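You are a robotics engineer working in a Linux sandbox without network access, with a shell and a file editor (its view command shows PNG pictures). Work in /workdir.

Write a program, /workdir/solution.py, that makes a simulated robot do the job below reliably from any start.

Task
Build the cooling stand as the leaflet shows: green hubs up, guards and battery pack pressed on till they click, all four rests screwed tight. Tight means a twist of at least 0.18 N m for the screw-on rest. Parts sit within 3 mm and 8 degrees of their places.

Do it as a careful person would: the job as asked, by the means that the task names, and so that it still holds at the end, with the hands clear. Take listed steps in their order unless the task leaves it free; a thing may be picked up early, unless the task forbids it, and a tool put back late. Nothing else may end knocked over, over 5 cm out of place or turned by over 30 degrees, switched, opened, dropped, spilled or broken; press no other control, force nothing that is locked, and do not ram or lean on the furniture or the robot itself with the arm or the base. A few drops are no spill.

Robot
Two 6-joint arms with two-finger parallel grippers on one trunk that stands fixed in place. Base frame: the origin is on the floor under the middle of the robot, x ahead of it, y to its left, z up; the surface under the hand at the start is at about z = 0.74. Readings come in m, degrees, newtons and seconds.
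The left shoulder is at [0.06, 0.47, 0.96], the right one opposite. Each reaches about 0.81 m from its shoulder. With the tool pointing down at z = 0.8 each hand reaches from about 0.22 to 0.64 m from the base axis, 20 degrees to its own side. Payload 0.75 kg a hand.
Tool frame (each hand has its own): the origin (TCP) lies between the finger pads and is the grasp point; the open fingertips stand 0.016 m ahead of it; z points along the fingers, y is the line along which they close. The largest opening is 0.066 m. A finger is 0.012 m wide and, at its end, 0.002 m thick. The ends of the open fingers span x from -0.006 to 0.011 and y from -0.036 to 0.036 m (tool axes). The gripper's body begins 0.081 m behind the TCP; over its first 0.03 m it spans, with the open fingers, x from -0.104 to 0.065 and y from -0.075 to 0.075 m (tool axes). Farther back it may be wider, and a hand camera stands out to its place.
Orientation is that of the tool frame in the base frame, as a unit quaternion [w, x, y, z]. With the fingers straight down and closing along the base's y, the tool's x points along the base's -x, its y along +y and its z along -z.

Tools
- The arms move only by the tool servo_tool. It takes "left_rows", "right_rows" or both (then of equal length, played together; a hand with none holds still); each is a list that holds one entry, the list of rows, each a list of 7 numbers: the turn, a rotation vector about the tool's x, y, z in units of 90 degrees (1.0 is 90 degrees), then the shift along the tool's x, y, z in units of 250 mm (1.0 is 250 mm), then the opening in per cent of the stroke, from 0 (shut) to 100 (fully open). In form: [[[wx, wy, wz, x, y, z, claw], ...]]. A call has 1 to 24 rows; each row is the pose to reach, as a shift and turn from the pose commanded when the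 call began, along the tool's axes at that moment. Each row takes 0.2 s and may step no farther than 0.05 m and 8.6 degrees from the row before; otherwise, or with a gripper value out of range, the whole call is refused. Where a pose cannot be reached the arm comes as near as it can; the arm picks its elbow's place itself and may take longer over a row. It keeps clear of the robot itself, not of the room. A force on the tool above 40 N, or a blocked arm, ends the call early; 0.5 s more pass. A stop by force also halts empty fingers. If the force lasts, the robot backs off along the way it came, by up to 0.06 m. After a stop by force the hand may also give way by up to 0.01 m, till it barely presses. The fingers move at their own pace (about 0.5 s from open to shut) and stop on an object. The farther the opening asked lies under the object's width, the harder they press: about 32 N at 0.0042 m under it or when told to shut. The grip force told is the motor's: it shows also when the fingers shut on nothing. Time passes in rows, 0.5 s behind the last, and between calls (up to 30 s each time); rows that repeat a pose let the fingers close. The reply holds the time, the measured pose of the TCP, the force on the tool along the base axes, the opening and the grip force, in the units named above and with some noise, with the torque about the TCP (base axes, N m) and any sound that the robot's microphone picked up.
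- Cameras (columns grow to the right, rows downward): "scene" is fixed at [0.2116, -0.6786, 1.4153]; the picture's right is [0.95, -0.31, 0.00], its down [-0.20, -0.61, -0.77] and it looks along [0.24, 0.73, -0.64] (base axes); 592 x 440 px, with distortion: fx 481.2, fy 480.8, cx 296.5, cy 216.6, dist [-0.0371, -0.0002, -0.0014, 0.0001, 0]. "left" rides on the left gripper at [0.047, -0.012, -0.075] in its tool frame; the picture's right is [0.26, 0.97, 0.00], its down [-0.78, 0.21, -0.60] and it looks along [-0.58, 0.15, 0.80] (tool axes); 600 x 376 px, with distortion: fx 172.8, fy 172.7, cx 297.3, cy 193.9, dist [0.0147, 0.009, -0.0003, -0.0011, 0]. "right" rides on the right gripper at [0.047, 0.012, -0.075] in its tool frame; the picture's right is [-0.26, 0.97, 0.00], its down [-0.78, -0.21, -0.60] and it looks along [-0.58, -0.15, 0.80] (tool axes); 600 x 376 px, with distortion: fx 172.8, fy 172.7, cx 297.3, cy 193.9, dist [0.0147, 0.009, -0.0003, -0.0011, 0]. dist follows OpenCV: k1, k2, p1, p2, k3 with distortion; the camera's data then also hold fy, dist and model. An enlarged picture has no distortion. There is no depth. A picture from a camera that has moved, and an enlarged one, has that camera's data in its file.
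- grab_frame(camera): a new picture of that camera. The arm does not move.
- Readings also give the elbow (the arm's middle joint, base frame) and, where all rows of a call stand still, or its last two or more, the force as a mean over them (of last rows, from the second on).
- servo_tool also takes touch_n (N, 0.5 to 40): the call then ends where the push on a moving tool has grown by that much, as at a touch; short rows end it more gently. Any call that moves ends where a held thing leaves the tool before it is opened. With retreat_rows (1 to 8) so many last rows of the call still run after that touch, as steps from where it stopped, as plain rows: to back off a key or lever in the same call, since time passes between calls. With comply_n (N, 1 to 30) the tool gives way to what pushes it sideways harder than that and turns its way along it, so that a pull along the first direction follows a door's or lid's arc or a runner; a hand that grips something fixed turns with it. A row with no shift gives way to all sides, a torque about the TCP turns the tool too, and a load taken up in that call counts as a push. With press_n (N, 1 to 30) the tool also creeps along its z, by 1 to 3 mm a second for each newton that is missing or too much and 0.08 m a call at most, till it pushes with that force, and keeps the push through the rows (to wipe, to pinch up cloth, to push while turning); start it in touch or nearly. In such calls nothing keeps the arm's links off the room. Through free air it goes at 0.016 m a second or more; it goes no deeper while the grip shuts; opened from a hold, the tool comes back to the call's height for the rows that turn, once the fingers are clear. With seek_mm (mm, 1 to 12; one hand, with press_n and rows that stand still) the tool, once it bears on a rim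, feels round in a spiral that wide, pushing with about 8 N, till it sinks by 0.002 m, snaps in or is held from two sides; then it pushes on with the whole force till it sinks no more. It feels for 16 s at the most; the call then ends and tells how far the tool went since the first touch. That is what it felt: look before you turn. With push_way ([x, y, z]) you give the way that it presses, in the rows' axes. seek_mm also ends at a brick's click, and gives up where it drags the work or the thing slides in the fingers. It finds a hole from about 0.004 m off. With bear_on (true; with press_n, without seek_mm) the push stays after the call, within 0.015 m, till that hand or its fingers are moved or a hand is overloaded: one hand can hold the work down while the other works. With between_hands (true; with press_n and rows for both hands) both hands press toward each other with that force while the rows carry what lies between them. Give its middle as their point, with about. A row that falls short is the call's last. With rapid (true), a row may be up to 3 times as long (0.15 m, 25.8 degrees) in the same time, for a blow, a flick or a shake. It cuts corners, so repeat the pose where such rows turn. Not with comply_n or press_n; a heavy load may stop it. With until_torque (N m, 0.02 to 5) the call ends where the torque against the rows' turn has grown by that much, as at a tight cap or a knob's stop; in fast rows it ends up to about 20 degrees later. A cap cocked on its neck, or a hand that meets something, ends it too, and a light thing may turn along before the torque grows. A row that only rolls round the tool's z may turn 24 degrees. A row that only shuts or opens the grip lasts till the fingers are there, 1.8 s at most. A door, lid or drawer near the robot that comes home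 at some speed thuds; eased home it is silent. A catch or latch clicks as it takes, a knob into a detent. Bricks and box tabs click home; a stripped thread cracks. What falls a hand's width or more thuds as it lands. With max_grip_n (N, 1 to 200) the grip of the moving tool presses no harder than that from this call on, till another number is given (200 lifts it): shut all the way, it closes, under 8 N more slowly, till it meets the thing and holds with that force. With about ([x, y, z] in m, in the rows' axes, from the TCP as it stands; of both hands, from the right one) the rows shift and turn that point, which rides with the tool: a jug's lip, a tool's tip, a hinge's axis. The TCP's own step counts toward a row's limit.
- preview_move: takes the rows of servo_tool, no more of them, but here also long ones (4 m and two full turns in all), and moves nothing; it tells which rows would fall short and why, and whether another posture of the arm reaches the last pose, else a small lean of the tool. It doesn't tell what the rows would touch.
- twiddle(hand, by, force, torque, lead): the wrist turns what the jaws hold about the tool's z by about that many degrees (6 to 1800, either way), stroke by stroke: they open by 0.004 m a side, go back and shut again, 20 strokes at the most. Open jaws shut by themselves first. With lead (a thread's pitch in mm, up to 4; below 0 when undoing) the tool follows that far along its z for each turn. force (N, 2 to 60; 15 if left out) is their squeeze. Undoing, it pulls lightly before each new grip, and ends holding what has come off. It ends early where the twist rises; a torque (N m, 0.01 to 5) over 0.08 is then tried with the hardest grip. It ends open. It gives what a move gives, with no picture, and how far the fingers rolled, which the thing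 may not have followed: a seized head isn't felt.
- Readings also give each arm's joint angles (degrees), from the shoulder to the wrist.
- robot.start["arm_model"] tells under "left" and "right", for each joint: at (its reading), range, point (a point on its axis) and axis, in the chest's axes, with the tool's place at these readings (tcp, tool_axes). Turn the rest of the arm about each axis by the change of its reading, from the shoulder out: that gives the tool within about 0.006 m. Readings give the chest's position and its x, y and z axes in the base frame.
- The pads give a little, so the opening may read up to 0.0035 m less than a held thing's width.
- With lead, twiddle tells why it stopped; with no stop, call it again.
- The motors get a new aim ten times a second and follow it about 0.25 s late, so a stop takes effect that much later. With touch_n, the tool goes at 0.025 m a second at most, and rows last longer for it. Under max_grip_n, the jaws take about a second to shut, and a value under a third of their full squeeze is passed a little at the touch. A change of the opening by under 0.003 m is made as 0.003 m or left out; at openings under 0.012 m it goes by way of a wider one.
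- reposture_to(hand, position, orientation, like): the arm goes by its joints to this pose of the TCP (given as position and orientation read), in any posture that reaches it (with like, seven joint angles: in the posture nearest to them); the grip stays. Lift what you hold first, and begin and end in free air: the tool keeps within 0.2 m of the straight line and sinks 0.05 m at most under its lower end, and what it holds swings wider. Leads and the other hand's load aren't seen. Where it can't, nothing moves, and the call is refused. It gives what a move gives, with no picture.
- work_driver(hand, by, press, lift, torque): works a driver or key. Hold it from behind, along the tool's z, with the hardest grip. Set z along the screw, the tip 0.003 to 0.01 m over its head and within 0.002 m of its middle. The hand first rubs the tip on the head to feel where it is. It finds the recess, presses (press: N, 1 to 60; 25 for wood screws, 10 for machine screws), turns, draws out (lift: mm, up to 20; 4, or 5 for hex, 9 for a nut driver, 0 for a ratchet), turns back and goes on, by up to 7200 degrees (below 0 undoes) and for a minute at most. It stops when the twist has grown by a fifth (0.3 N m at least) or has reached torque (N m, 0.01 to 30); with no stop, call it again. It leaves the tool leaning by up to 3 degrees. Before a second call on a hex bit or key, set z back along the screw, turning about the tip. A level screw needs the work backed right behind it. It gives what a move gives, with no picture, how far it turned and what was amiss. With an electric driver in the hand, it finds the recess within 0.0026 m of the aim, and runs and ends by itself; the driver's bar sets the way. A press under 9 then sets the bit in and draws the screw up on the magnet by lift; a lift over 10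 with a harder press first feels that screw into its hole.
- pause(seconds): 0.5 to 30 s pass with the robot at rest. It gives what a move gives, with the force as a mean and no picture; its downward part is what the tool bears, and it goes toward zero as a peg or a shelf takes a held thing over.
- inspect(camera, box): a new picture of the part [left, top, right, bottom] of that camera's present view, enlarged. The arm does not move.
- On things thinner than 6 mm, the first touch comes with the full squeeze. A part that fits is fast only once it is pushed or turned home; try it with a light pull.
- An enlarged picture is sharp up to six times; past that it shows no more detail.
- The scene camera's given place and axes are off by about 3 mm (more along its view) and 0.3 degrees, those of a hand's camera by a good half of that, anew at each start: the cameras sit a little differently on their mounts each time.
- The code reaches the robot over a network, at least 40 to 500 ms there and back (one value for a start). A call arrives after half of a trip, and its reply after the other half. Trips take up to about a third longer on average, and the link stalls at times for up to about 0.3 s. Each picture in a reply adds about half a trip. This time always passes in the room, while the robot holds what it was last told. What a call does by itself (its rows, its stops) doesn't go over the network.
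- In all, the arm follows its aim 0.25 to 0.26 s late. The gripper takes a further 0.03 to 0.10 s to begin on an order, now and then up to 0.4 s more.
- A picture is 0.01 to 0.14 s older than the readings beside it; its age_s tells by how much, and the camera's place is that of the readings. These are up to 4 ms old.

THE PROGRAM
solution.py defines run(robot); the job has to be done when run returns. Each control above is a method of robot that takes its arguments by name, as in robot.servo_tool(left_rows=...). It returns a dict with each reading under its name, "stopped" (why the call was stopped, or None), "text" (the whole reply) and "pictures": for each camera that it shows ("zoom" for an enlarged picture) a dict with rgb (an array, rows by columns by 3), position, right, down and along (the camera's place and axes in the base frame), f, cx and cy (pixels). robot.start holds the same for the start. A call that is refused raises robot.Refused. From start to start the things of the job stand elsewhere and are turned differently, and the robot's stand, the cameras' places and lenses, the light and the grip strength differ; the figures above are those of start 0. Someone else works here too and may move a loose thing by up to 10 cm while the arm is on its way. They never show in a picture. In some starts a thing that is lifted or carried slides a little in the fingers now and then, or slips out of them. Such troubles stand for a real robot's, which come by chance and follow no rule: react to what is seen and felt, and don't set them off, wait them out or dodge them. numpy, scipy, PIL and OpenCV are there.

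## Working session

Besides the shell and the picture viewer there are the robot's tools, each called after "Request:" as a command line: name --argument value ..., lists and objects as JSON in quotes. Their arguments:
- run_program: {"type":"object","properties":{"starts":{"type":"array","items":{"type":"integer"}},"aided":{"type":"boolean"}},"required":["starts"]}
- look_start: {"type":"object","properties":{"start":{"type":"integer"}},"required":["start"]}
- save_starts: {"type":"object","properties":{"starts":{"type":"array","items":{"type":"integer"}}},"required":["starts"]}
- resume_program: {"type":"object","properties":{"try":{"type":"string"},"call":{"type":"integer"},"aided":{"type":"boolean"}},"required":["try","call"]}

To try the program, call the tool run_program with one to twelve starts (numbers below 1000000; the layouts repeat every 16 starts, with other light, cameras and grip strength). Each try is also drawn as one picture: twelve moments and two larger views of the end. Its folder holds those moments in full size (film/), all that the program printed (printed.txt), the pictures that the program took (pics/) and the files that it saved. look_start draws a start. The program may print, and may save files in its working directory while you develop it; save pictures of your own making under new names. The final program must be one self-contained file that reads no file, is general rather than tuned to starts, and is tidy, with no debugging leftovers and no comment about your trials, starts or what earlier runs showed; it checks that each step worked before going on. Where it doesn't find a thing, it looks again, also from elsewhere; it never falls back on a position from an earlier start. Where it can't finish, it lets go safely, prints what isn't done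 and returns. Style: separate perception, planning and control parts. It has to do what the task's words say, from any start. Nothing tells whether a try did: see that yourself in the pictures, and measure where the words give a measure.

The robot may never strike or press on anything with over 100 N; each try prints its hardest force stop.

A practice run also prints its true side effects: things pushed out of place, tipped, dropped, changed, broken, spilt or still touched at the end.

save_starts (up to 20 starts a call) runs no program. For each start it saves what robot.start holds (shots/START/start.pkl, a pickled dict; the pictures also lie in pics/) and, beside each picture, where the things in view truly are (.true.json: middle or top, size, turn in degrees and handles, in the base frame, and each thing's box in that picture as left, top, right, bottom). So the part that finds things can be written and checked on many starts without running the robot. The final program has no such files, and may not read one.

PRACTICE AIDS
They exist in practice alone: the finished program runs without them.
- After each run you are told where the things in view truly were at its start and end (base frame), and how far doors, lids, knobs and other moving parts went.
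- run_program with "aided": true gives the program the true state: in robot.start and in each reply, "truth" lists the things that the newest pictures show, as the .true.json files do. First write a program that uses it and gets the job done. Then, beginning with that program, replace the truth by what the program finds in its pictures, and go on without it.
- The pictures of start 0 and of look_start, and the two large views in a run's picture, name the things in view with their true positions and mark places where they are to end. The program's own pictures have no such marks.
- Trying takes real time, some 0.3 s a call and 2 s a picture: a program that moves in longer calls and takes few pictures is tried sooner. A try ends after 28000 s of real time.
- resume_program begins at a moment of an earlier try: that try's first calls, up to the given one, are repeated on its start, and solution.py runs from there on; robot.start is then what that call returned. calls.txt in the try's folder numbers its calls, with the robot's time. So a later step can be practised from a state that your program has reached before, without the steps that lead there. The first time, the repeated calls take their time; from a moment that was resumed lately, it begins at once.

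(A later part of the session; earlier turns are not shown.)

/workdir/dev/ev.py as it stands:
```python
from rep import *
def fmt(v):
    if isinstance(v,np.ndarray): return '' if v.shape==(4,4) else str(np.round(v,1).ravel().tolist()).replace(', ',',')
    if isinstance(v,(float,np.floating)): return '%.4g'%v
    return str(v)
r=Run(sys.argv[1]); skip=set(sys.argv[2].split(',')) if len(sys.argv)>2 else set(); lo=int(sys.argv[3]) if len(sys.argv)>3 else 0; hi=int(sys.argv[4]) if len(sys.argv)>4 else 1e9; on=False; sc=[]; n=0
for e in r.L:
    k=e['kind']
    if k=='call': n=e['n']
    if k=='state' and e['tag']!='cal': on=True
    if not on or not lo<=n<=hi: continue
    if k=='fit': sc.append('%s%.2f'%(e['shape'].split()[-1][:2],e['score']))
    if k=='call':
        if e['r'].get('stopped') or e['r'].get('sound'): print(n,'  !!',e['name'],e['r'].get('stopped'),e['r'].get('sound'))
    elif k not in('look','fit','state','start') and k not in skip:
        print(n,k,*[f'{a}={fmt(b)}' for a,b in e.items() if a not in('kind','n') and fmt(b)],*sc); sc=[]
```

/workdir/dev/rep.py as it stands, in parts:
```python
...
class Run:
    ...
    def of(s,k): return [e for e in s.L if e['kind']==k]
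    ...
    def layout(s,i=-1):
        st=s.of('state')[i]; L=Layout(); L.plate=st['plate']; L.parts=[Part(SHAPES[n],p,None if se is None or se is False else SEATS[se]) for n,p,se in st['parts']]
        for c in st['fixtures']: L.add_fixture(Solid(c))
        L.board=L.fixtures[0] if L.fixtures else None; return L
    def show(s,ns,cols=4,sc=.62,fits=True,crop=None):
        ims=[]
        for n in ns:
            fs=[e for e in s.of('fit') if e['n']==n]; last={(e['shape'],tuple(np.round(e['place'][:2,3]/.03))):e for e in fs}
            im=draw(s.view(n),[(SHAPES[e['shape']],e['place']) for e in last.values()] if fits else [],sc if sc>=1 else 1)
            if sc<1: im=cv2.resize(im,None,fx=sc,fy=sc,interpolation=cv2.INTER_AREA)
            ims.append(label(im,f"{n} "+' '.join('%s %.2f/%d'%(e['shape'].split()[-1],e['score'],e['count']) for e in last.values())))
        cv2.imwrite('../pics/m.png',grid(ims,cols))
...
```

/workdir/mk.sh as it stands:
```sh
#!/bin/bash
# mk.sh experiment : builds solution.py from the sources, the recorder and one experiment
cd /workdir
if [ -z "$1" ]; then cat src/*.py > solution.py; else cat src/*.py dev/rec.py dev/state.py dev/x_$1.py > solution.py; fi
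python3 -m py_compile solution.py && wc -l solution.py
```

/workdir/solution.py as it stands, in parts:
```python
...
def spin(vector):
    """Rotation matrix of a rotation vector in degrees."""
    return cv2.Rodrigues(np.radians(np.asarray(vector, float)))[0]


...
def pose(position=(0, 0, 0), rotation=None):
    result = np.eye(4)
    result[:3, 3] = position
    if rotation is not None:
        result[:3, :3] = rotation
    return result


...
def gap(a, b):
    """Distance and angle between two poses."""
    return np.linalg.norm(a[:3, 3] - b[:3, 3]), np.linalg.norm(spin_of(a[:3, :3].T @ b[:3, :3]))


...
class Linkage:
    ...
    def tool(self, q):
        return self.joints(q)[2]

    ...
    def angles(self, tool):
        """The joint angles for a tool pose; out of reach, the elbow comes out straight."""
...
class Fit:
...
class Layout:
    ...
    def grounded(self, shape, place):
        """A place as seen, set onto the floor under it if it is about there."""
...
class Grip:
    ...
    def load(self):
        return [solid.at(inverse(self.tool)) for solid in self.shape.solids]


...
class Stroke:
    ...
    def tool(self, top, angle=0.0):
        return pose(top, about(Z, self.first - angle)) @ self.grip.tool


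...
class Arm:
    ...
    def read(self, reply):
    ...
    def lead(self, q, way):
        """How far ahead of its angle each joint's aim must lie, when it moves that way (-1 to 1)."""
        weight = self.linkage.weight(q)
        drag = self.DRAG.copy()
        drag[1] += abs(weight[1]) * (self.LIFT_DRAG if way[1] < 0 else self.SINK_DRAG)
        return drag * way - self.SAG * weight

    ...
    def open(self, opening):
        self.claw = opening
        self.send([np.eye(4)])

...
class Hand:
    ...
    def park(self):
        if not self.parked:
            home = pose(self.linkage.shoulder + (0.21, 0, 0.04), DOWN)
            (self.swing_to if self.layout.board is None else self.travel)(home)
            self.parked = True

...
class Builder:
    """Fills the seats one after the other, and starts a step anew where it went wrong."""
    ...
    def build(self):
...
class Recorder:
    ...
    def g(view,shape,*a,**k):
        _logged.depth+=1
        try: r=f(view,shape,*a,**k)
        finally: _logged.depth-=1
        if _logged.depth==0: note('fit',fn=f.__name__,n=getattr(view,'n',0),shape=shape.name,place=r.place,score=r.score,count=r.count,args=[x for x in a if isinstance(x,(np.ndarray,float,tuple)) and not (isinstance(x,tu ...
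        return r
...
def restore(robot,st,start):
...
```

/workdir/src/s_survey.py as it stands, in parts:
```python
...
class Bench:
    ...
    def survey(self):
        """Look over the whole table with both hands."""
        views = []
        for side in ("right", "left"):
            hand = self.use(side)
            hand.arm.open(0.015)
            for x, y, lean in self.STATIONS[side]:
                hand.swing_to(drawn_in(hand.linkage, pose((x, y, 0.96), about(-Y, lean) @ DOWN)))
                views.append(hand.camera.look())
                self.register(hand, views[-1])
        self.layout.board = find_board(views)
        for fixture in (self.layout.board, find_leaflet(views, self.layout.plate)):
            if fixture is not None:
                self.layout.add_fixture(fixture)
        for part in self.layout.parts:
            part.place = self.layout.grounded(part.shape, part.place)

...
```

```bash
cd /workdir && sed -i 's/about(-Y, lean) @ DOWN)))$/about(-Y, lean) @ DOWN), 36))/' src/s_survey.py && grep -n "drawn_in(" src/*.py | cut -c1-170 && ./mk.sh full && cat > dev/mock.py <<'E'
"""offline smoke test: ideal arm, fits return their guess"""
import sys,pickle,glob,time,numpy as np,random
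G={}; exec(compile(open('../solution.py').read(),'solution.py','exec'),G); globals().update(G)
L=pickle.load(open(glob.glob('../runs/%s*'%sys.argv[1])[0]+'/log.pkl','rb')); st=[e for e in L if e['kind']=='state'][0]; start=L[0]['r']; fail=float(sys.argv[2]) if len(sys.argv)>2 else 0
class R:
    Refused=type('Refused',(Exception,),{})
    def __init__(s): s.start=dict(start); s.r={k:v for k,v in start.items() if k not in('truth','arm_model')}; s.n=0; s.last=s.r; s.rows=0
    def servo_tool(s,max_grip_n=None,**kw):
        (k,(rows,)),=kw.items(); side=k[:-5]; h=b.hands[side]; a=h.arm; T=a.linkage.tool(a.aim); prev=np.eye(4); assert len(rows)<=24; s.rows+=len(rows)+3
        for r in rows:
            P=pose(np.array(r[3:6])*.25,spin(np.array(r[:3])*90)); d,an=gap(prev,P); prev=P
            if d>.05 or an>8.6: print('TOO LONG',d,an)
        q=a.linkage.angles(T@P); q=q-a.lead(q,np.zeros(6)); T=a.linkage.tool(q); m=-1 if side=='left' else 1
        s.r=dict(s.r,stopped=None,heard='snap'); s.r[side+'_position']=T[:3,3]; s.r[side+'_orientation']=np.roll(Rotation.from_matrix(T[:3,:3]).as_quat(),1); s.r[side+'_joint angles']=np.insert(q*[m,1,1,m,1,m],2,0)
        s.r[side+'_opening']=r[6]*.000665 or (h.grip.width-.001); s.r[side+'_wrist_force']=np.zeros(3); s.r[side+'_torque']=-T[:3,2]*.3*(r[6]==0 and h.part is None); s.n+=1
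        return s.r
    def inspect(s,camera,box):
        s.n+=1; s.rows+=1.5; return dict(pictures=dict(zoom=dict(rgb=np.zeros((376,600,3),np.uint8),f=300,cx=300,cy=188)))
sc=lambda:0.1 if random.random()<fail else .9
G['search_shape']=lambda v,s,g,*a,**k:Fit(g[0],sc(),100); G['fit_shape']=lambda v,s,g,*a,**k:Fit(g,sc(),100)
robot=R(); G['LOG'].append({}); b=restore(robot,st,{}); 
for p in b.layout.parts: p.place=b.layout.grounded(p.shape,p.place)
B=Builder(b); t=time.time()
try: B.build()
finally: print('done',len(B.done),'calls',robot.n,'robot s',robot.rows*.2,'cpu',time.time()-t)
for h in b.hands.values(): h.park()
E
cd dev && time python3 mock.py 020_start2 2>&1 | tail -20
```

```text
src/g_plan.py:290:def drawn_in(linkage, tool, elbow):
src/g_plan.py:312:        above = [drawn_in(linkage, pose(Z * max(0, height - end[2, 3])) @ end, elbow) for end in (start, goal)]
src/m_arm.py:122:        self.go(drawn_in(self.linkage, pose(Z * height) @ self.tool, 24), 0.012)
src/s_survey.py:46:                hand.swing_to(drawn_in(hand.linkage, pose(middle - compass(outward) * back + Z * up, rotation), 40))
src/s_survey.py:70:                hand.swing_to(drawn_in(hand.linkage, pose((x, y, 0.96), about(-Y, lean) @ DOWN), 36))
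src/s_survey.py:87:        hand.travel(drawn_in(hand.linkage, station, 36))
1873 solution.py
TOO LONG 0.16092490244775 6.21346475923067
TOO LONG 0.40968144315818644 6.177929304322185
fan: none can be taken
fan: none can be taken
fan: none can be taken
fan: none can be taken
fan: none can be taken
fan: none can be taken
fan: none can be taken
done 5 calls 203 robot s 290.3 cpu 22.049048900604248
Traceback (most recent call last):
  File "/workdir/dev/mock.py", line 24, in <module>
    try: B.build()
         ~~~~~~~^^
  File "solution.py", line 1725, in build
    raise Setback(f"a {seat.shape.name} could not be fitted")
Setback: a fan could not be fitted
real	0m22.885s
user	0m24.164s
sys	0m1.364s
```

```bash
cd /workdir/dev && sed -i 's/^robot=R();/Arm.DRAG=Arm.DRAG*0+1e-3; Arm.LIFT_DRAG=Arm.SINK_DRAG=0\nrobot=R();/' mock.py && time python3 mock.py 020_start2 2>&1 | tail -20
```

```text
TOO LONG 0.16370107267805395 5.9568389894663
TOO LONG 0.40701174171590115 6.554863358222668
done 18 calls 743 robot s 1535.6000000000001 cpu 55.01382923126221
real	0m55.685s
user	0m54.828s
sys	0m0.082s
```

Request:
run_program --starts '[2]' --aided true

```text
start 2: the program ran to its end; ended at 2646 s after 1223 calls; force stops 0; side effects: none; picture: runs/026_start2/film.png
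truly, at the start (base frame, m): stand plate middle [0.525, 0.05, 0.784], turned -90.0 degrees; dust filter middle [0.374, 0.181, 0.756], turned 84.0 degrees; quiet case fan middle [0.409, 0.329, 0.759], turned 172.0 degrees; dust filter middle [0.364, 0.073, 0.756], turned -170.0 degrees; quiet case fan middle [0.528, 0.473, 0.754], turned 81.0 degrees; dust filter middle [0.403, -0.012, 0.756], turned 108.0 degrees; quiet case fan middle [0.605, 0.281, 0.759], turned 120.0 degrees; spacer post middle [0.467, -0.317, 0.771], turned -63.0 degrees; spacer post middle [0.542, -0.285, 0.771], turned 78.0 degrees; spacer post middle [0.431, -0.14, 0.771], turned -53.0 degrees; spacer post middle [0.65, -0.277, 0.759], turned 174.0 degrees; finger guard middle [0.368, 0.448, 0.756], turned 110.0 degrees; finger guard middle [0.419, 0.257, 0.756], turned 168.0 degrees; finger guard middle [0.718, 0.386, 0.744], turned 4.0 degrees; screw-on rest middle [0.6, -0.273, 0.76], turned 96.0 degrees; screw-on rest middle [0.573, -0.347, 0.76], turned -98.0 degrees
truly, at the end (base frame, m): stand plate middle [0.517, 0.048, 0.784], turned -93.0 degrees; dust filter middle [0.542, 0.046, 0.772], turned -3.0 degrees; quiet case fan middle [0.542, 0.047, 0.784], turned -3.0 degrees; dust filter middle [0.537, -0.031, 0.772], turned 177.0 degrees; quiet case fan middle [0.546, 0.124, 0.784], turned -3.0 degrees; dust filter middle [0.546, 0.124, 0.772], turned 177.0 degrees; quiet case fan middle [0.537, -0.031, 0.784], turned 87.0 degrees; spacer post middle [0.454, -0.085, 0.787], turned -30.0 degrees; spacer post middle [0.47, 0.188, 0.787], turned 149.0 degrees; spacer post middle [0.582, 0.18, 0.787], turned -102.0 degrees; spacer post middle [0.565, -0.091, 0.787], turned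 -176.0 degrees; finger guard middle [0.541, 0.047, 0.797], turned -93.0 degrees; finger guard middle [0.546, 0.124, 0.797], turned 177.0 degrees; finger guard middle [0.537, -0.031, 0.797], turned -4.0 degrees; screw-on rest middle [0.47, 0.187, 0.814], turned 153.0 degrees; screw-on rest middle [0.582, 0.18, 0.814], turned -34.0 degrees
[3, 3, 3, 1, 4, 4]
spacer post: the plate is not where it was
screw-on rest: the screw-on rest is not where it was
done 18 clock 2638.9
```

```bash
cd /workdir/dev && python3 ev.py 026_start2 miss,stroke,turned,picked | cut -c1-170 | sed 's/ \(re\|pl\|fi\|fa\|gu\|po\|pa\)0\.[0-9][0-9]//g' | awk '{printf "%s | ", $0} /seated|tight|setback/ {print ""}' | cut -c1-700
```

```text
82 plan shape=dust filter side=left final=True cost=2.403 at=[399.8,-15.7,756.4] lean=10 q=[-37.3,57.3,49.8,6.6,65.1,-39.4] | 97 probe below=6.898 | 101 seated shape=dust filter score=0.9497 count=130 off=[0.6,-0.4,0.3] | 
101 plan shape=dust filter side=left final=True cost=5.339 at=[374.7,177.8,756.4] lean=30 q=[-48.3,58.8,52.2,28.4,51.5,117.4] | 117 probe below=7.032 | 121 seated shape=dust filter score=0.9396 count=142 off=[0.5,-0.3,-0.2] | 
121 plan shape=dust filter side=right final=True cost=6.617 at=[364.3,70.0,756.4] lean=30 q=[49.3,61.6,46.5,-27.8,54.8,-117.6] | 142 probe below=8.347 | 146 seated shape=dust filter score=0.9412 count=135 off=[0.1,0.1,-0.4] | 
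146 plan shape=fan side=left final=True cost=0.6921 at=[530.7,469.1,755.2] lean=15 q=[-38.4,53.3,56.6,10.8,58.7,-42.8] | 164 probe below=7.924 | 168 seated shape=fan score=0.7682 count=157.2 off=[0.5,-0.5,0.2] | 
168 plan shape=fan side=left final=True cost=4.367 at=[411.1,326.8,759.5] lean=30 q=[-48.2,58.2,51.5,27.9,52.6,118.3] | 188 probe below=9.748 | 192 seated shape=fan score=0.7837 count=159.2 off=[0.5,0.1,0.4] | 
192 plan shape=fan side=left final=False cost=15.34 at=[606.6,277.5,759.5] lean=5 q=[-55.7,53.3,60.6,-3.2,62.0,35.7] | 209 plan shape=fan side=right final=True cost=5.812 at=[370.2,0.0,759.5] lean=30 q=[49.1,61.0,45.8,-27.3,55.8,-118.5] | 230 probe below=6.238 | 234 seated shape=fan score=0.7513 count=157.2 off=[0.4,0.3,0.1] | 
234 plan shape=finger guard side=left final=True cost=1.495 at=[420.0,253.3,756.4] lean=15 q=[-38.6,51.8,56.6,10.7,60.1,-42.8] | 255 probe below=3.585 | 256 press F=8 f=[4.0,-3.6,19.5] | 257 press F=12 f=[-6.7,5.1,23.0] heard=snap | 261 seated shape=finger guard score=0.9353 count=192.4 off=[-0.1,-0.0,0.4] | 
261 plan shape=finger guard side=left final=True cost=4.339 at=[370.2,446.6,756.4] lean=30 q=[-48.3,56.5,51.9,27.5,53.9,118.9] | 278 probe below=3.578 | 279 press F=8 f=[0.1,0.9,19.0] heard=snap | 283 seated shape=finger guard score=0.9347 count=201 off=[0.0,0.2,0.3] | 
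283 plan shape=finger guard side=left final=False cost=18.32 at=[719.8,381.3,744.4] lean=30 q=[-67.0,48.6,76.3,37.6,49.0,89.3] | 297 plan shape=finger guard side=right final=True cost=5.729 at=[370.6,-0.4,756.4] lean=30 q=[49.2,59.3,46.1,-27.0,57.1,-119.1] | 320 probe below=3.725 | 321 press F=8 f=[-4.5,-6.7,18.1] | 322 press F=12 f=[-0.4,-1.6,23.7] heard=snap | 326 seated shape=finger guard score=0.9539 count=203.4 off=[0.1,-0.1,-0.1] | 
326 plan shape=battery pack side=right final=True cost=8.974 at=[378.2,-259.7,762.2] lean=35 q=[43.4,61.2,47.1,32.4,50.7,-62.5] | 343 probe below=6.792 | 344 press F=8 f=[3.7,3.9,17.0] | 345 press F=12 f=[-1.2,0.2,24.4] heard=snap | 349 seated shape=battery pack score=0.7866 count=92.8 off=[-0.3,-0.3,-1.0] | 
349 plan shape=spacer post side=right final=True cost=2.168 at=[646.7,-284.1,759.0] lean=20 q=[36.9,57.5,47.8,-2.9,54.8,8.2] | 363 probe below=7.753 | 367 seated shape=spacer post score=0.9381 count=48.2 off=[-0.1,0.5,-0.1] | 
367 plan shape=spacer post side=left final=True cost=8.032 at=[429.1,-142.1,771.0] lean=45 q=[-14.9,54.1,65.7,-52.6,59.5,-76.8] | 393 probe below=6.731 | 397 seated shape=spacer post score=0.9089 count=51.2 off=[0.4,-0.4,-0.1] | 
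397 plan shape=spacer post side=right final=True cost=0.0007713 at=[466.1,-320.7,771.0] lean=0 q=[43.0,52.7,55.2,-0.0,72.1,-1.7] | 413 probe below=7.735 | 417 setback why=the plate is not where it was | 
422 plan shape=spacer post side=right final=True cost=0.0004662 at=[468.2,-89.8,787.1] lean=0 q=[43.0,52.6,55.3,0.0,72.1,-1.7] | 444 probe below=7.308 | 448 seated shape=spacer post score=0.9396 count=52.2 off=[0.3,-0.4,-0.8] | 
448 plan shape=spacer post side=right final=False cost=8.086 at=[538.3,-291.6,771.0] lean=0 q=[56.6,47.4,68.9,0.0,63.7,-3.4] | 461 plan shape=spacer post side=left final=True cost=0.08087 at=[349.1,-29.1,771.0] lean=5 q=[-35.4,37.6,84.5,0.6,52.9,-5.4] po0 | 478 probe below=7.167 | 482 seated shape=spacer post score=0.8882 count=53.2 off=[-0.4,0.4,-0.2] | 
482 plan shape=screw-on rest side=right final=True cost=3.094 at=[471.4,-232.6,760.5] lean=20 q=[36.9,56.0,46.6,-2.9,57.6,8.3] | 503 probe below=5.44 re | 507 seated shape=screw-on rest score=0.8604 count=62.5 off=[0.8,-0.1,4.6] | 
507 strokeplan side=right length=115 lean=35 | 761 tight tw=[0.0,13.9,33.8,27.7] sounds=snap re0.7 | 
763 plan shape=screw-on rest side=right final=False cost=10.38 at=[569.5,-354.2,760.5] lean=0 q=[53.2,53.9,59.4,0.0,66.7,-6.8] | 778 plan shape=screw-on rest side=left final=True cost=1.107 at=[390.9,-29.8,760.5] lean=10 q=[-29.4,52.3,52.4,-0.7,65.4,4.1] | 795 probe below=3.729 | 799 seated shape=screw-on rest score=0.8051 count=62 off=[-0.2,-0.3,5.2] | 
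799 strokeplan side=left length=150 lean=15 | 949 tight tw=[0.0,28.6,26.2,30.9,32.9] sounds=snap pl1.00 pl1.00 pl1.00 pl1.00 pl1.00 pl1.00 pl1.00 pl1.00  | 
951 plan shape=screw-on rest side=right final=True cost=0.6404 at=[379.6,-179.8,760.5] lean=0 q=[44.0,48.8,58.8,0.0,72.5,2.3] | 966 probe below=3.92 | 971 seated shape=screw-on rest score=0.9052 count=61.5 off=[0.1,-0.4,5.3] | 
971 strokeplan side=right length=300 lean=0 | 1071 tight tw=[0.0,19.7,18.4,16.2,8.4,18.8,30.0,30.9] sounds=snap | 
1073 plan shape=screw-on rest side=right final=False cost=10.03 at=[597.0,-279.9,760.5] lean=5 q=[56.5,52.7,61.7,0.4,60.6,-3.7] | 1076 setback why=the screw-on rest is not where it was | 
1082 plan shape=screw-on rest side=right final=False cost=10.54 at=[600.7,-196.4,760.5] lean=15 q=[56.3,46.2,75.9,1.4,42.9,-4.7] | 1097 plan shape=screw-on rest side=left final=True cost=0.6829 at=[369.7,-0.1,760.5] lean=0 q=[-35.1,38.7,77.7,0.0,63.6,-1.6] | 1118 probe below=5.087 | 1123 seated shape=screw-on rest score=0.8187 count=61.5 off=[-0.4,-0.1,4.1] | 
1123 strokeplan side=left length=300 lean=0 | 1219 tight tw=[0.0,18.9,15.8,14.8,13.0,9.8,21.8,28.9,30.8] sounds=snap pl1.00 pl1.00 pl1.00 pl1.00 pl1.00 pl1.00 p | 
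```

View /workdir/runs/026_start2/film.png

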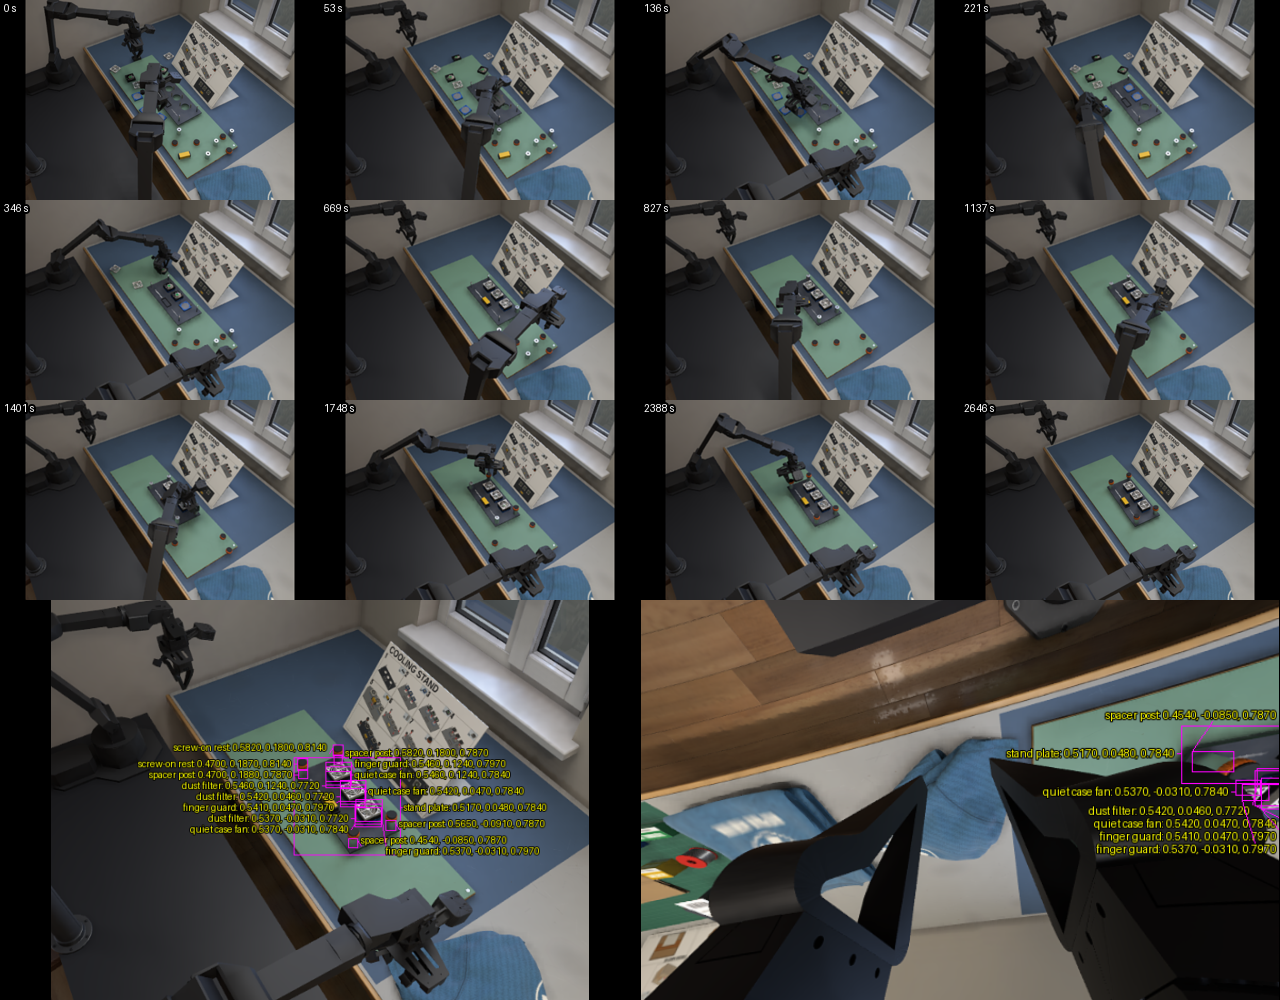

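```bash
cd /workdir/dev && ls -l --time-style=full-iso ../runs/026_start2/ ../runs/025_start2/log.pkl ../solution.py | cut -c30-; python3 - <<'E'
from rep import *
r=Run('026_start2'); t={e['n']:e['r'].get('clock') for e in r.of('call')}
n=0;clock=0
for e in r.L:
    if e['kind']=='call': n=e['n']; clock=e['r'].get('clock') or clock
    if e['kind'] in('strokeplan','tight'): print('\n',e['kind'],n,clock)
    if e['kind']=='stroke': print('h%.1f'%e['h'],'xy%.1f,%.1f'%tuple(e['top'][:2]%100),'d%.1f,%.1f'%tuple(e['drift'][:2]),end=' ')
    if e['kind']=='turned': print('tw',*e['tw'].round().astype(int),end=' | ')
print()
import collections
# where the time goes
acc=collections.Counter(); prev=0
for e in r.of('call'):
    c=e['r'].get('clock')
    if c is None: continue
    rows=[v for k,v in e['kw'].items() if 'rows' in k][0][0]; acc['rows']+=len(rows)*.2; acc['calls']+=1
print(acc,len(r.looks))
E
```

```text
75 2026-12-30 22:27:49.876962317 +0000 ../runs/025_start2/log.pkl
10 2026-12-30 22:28:28.136964146 +0000 ../solution.py



976 1970-01-01 00:00:00.000000000 +0000 calls.txt
096 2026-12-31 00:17:37.177277231 +0000 film
856 1970-01-01 00:00:00.000000000 +0000 film.png
723 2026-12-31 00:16:55.781275252 +0000 log.pkl
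480 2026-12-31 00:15:45.691973533 +0000 pics
136 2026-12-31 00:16:50.654766895 +0000 printed.txt
210 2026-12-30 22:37:06.722067274 +0000 solution.py

 strokeplan 507 912.6
h5.0 xy77.9,8.0 d0.0,0.0 tw 0 | h5.3 xy76.8,7.8 d0.7,0.1 tw -5 | h5.4 xy76.2,7.5 d1.0,0.3 tw 12 | h5.2 xy76.5,7.4 d0.8,0.4 tw 10 | h5.0 xy76.0,7.4 d1.2,0.4 tw 1 | h4.7 xy76.0,7.6 d1.1,0.2 tw 14 | h4.3 xy76.1,7.5 d1.1,0.3 tw -1 | h3.9 xy75.9,7.4 d1.2,0.4 tw -13 | h3.7 xy75.3,7.2 d1.6,0.5 tw -4 | h3.5 xy75.4,7.5 d1.5,0.3 tw 1 | h3.1 xy74.7,7.3 d1.9,0.4 tw 3 | h2.8 xy74.2,6.9 d2.2,0.7 tw 1 | h2.5 xy73.7,6.9 d2.5,0.7 tw 1 | h2.1 xy73.0,6.2 d2.9,1.1 tw 0 | h1.9 xy72.9,6.3 d3.0,1.0 tw 6 | h1.5 xy72.8,6.1 d3.1,1.1 tw 1 | h1.2 xy72.6,6.1 d3.2,1.2 tw 10 | h0.9 xy71.9,5.9 d3.6,1.3 tw 4 | h0.6 xy71.5,5.7 d3.8,1.4 tw -9 -7 5 | h0.5 xy71.4,5.8 d3.9,1.3 tw 4 -11 5 | h0.3 xy71.3,5.7 d4.0,1.4 tw 2 -6 11 | h0.4 xy70.5,5.5 d4.0,1.5 tw 9 2 3 | h0.4 xy68.5,4.6 d4.0,2.1 tw 6 3 6 | h0.3 xy67.3,4.7 d4.0,2.0 tw 11 14 | h0.3 xy67.5,4.2 d3.9,2.3 tw 15 29 20 9 20 2 1 -6 -11 -1 | h0.3 xy66.8,4.0 d4.0,2.4 tw 11 -2 13 | h0.3 xy66.2,3.9 d4.0,2.5 tw 4 1 9 | h0.2 xy66.1,3.5 d4.0,2.7 tw 11 10 12 | h0.3 xy65.8,3.7 d4.0,2.6 tw 12 8 5 | h0.3 xy64.3,3.1 d4.0,3.0 tw 13 14 | h0.3 xy63.8,3.3 d4.0,2.8 
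 tight 761 1467.9

 strokeplan 799 1560.5
h5.3 xy81.3,75.2 d0.0,0.0 tw 6 | h5.6 xy80.9,76.5 d0.2,-0.8 tw 10 | h5.1 xy81.0,75.8 d0.2,-0.3 tw 7 | h4.7 xy81.3,75.7 d-0.0,-0.3 tw 9 | h4.1 xy79.9,76.2 d0.8,-0.6 tw 6 | h3.8 xy80.0,76.1 d0.8,-0.5 tw 1 | h3.3 xy80.2,76.0 d0.7,-0.5 tw 5 | h3.0 xy80.4,76.1 d0.5,-0.6 tw 2 | h2.6 xy80.7,75.1 d0.3,0.1 tw 5 | h2.0 xy80.7,76.0 d0.3,-0.5 tw 8 | h1.7 xy80.3,76.4 d0.6,-0.7 tw -1 | h1.6 xy80.8,76.4 d0.3,-0.7 tw 2 | h0.9 xy80.6,76.0 d0.4,-0.5 tw 3 | h0.5 xy81.0,75.7 d0.2,-0.3 tw -3 -5 2 19 | h0.1 xy81.0,75.8 d0.2,-0.4 tw 23 22 26 19 16 9 4 3 15 11 | h-0.0 xy81.4,75.8 d-0.1,-0.4 
 tight 949 1906.7

 strokeplan 971 1947.7
h5.1 xy53.5,9.7 d0.0,0.0 tw 9 5 | h4.0 xy53.7,9.8 d-0.2,-0.1 tw 5 2 | h3.2 xy52.8,10.0 d0.4,-0.1 tw 9 3 | h2.4 xy52.9,10.4 d0.4,-0.4 tw 9 6 | h1.5 xy52.9,10.1 d0.3,-0.2 tw 10 1 | h0.6 xy52.0,10.6 d0.9,-0.5 tw 7 6 4 5 6 4 -1 5 | h-0.2 xy51.9,10.4 d0.9,-0.4 tw 9 7 8 5 1 3 11 10 | h-0.9 xy52.2,10.8 d0.8,-0.7 tw 13 15 | h-0.9 xy51.9,10.8 d0.9,-0.6 
 tight 1071 2244.0

 strokeplan 1123 2350.4
h4.2 xy69.8,82.3 d0.0,0.0 tw 7 6 | h3.5 xy70.0,82.6 d-0.1,-0.2 tw 7 3 | h2.7 xy69.7,82.5 d0.0,-0.1 tw 6 5 | h1.9 xy70.2,82.6 d-0.3,-0.2 tw 3 3 | h1.0 xy70.3,82.4 d-0.3,-0.0 tw 10 8 3 5 6 | h0.2 xy70.3,82.4 d-0.3,-0.0 tw 3 1 6 6 5 4 7 -1 | h-0.6 xy70.2,82.4 d-0.2,-0.1 tw 4 6 8 11 7 7 7 18 | h-1.2 xy70.2,82.7 d-0.2,-0.2 
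 tight 1219 2635.9

Counter({'rows': 1651.2000000000126, 'calls': 930}) 293
```

```bash
cd /workdir/dev && python3 - <<'E'
from rep import *
r=Run('026_start2')
print([(e['n'],round(e['score'],2),int(e['count'])) for e in r.of('fit') if e['shape']=='plate' and e['n']>82 and (e['score']<.7 or e['count']<60)])
r.show([413,417,349,448,507,758],3,.8)
E
```

```text
[(164, 0.87, 54), (249, 0.86, 44), (251, 0.87, 44), (253, 0.88, 44), (255, 0.82, 33), (341, 0.78, 55), (343, 0.81, 45), (349, 0.56, 148), (349, 0.56, 148), (367, 0.6, 78), (409, 0.59, 51), (409, 0.59, 51), (411, 0.7, 31), (413, 0.69, 21), (417, 0.44, 56), (417, 0.45, 55), (432, 0.61, 32), (434, 0.59, 25), (434, 0.59, 25), (436, 0.67, 38), (438, 0.63, 25), (440, 0.62, 25), (442, 0.6, 25), (442, 0.61, 25), (444, 0.57, 20), (444, 0.58, 20), (448, 0.48, 56), (448, 0.47, 56), (495, 0.85, 36), (497, 0.86, 38), (499, 0.86, 37), (501, 0.85, 37), (503, 0.72, 18), (507, 0.73, 50), (791, 0.77, 38), (793, 0.91, 15), (795, 0.95, 15), (802, 1.0, 32), (812, 1.0, 33), (820, 1.0, 33), (830, 1.0, 33), (840, 1.0, 33), (849, 1.0, 33), (858, 1.0, 33), (867, 1.0, 33), (874, 0.99, 33), (883, 1.0, 33), (891, 1.0, 32), (900, 1.0, 32), (908, 1.0, 32), (916, 1.0, 33), (925, 1.0, 32), (941, 1.0, 33), (962, 0.55, 25), (962, 0.56, 21), (964, 0.66, 23), (966, 0.65, 21), (971, 0.65, 56), (976, 0.94, 58), (987, 0.98, 57), (997, 0.94, 58), (1007, 0.98, 56), (1017, 0.94, 58), (1027, 0.94, 58), (1043, 0.94, 58), (1057, 0.98, 56), (1063, 0.94, 58), (1112, 0.85, 47), (1114, 0.87, 31), (1116, 0.9, 32), (1118, 0.79, 28), (1123, 0.49, 78), (1123, 0.5, 76), (1128, 0.99, 40), (1139, 1.0, 41), (1150, 1.0, 41), (1160, 1.0, 41), (1170, 1.0, 40), (1182, 1.0, 40), (1196, 1.0, 40), (1210, 1.0, 40)]Traceback (most recent call last):
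  File "<stdin>", line 4, in <module>
  File "/workdir/dev/rep.py", line 19, in show
    im=draw(s.view(n),[(SHAPES[e['shape']],e['place']) for e in last.values()] if fits else [],sc if sc>=1 else 1)
            ~~~~~~^^^
  File "/workdir/dev/rep.py", line 10, in view
    e=s.looks[n]; return View(loadpic(s.F[n]),e['camera'],[x.at(inverse(e['mount'])) for x in finger_solids(e['opening'])],e['gains'])
      ~~~~~~~^^^
KeyError: 758
```

```bash
cd /workdir/dev && python3 - <<'E'
from rep import *
r=Run('026_start2')
ns=sorted(r.looks); near=lambda n:min(ns,key=lambda m:abs(m-n))
r.show([near(n) for n in(409,417,349,1123,507,750)],3,.8)
E
```

```text
(no output)
```

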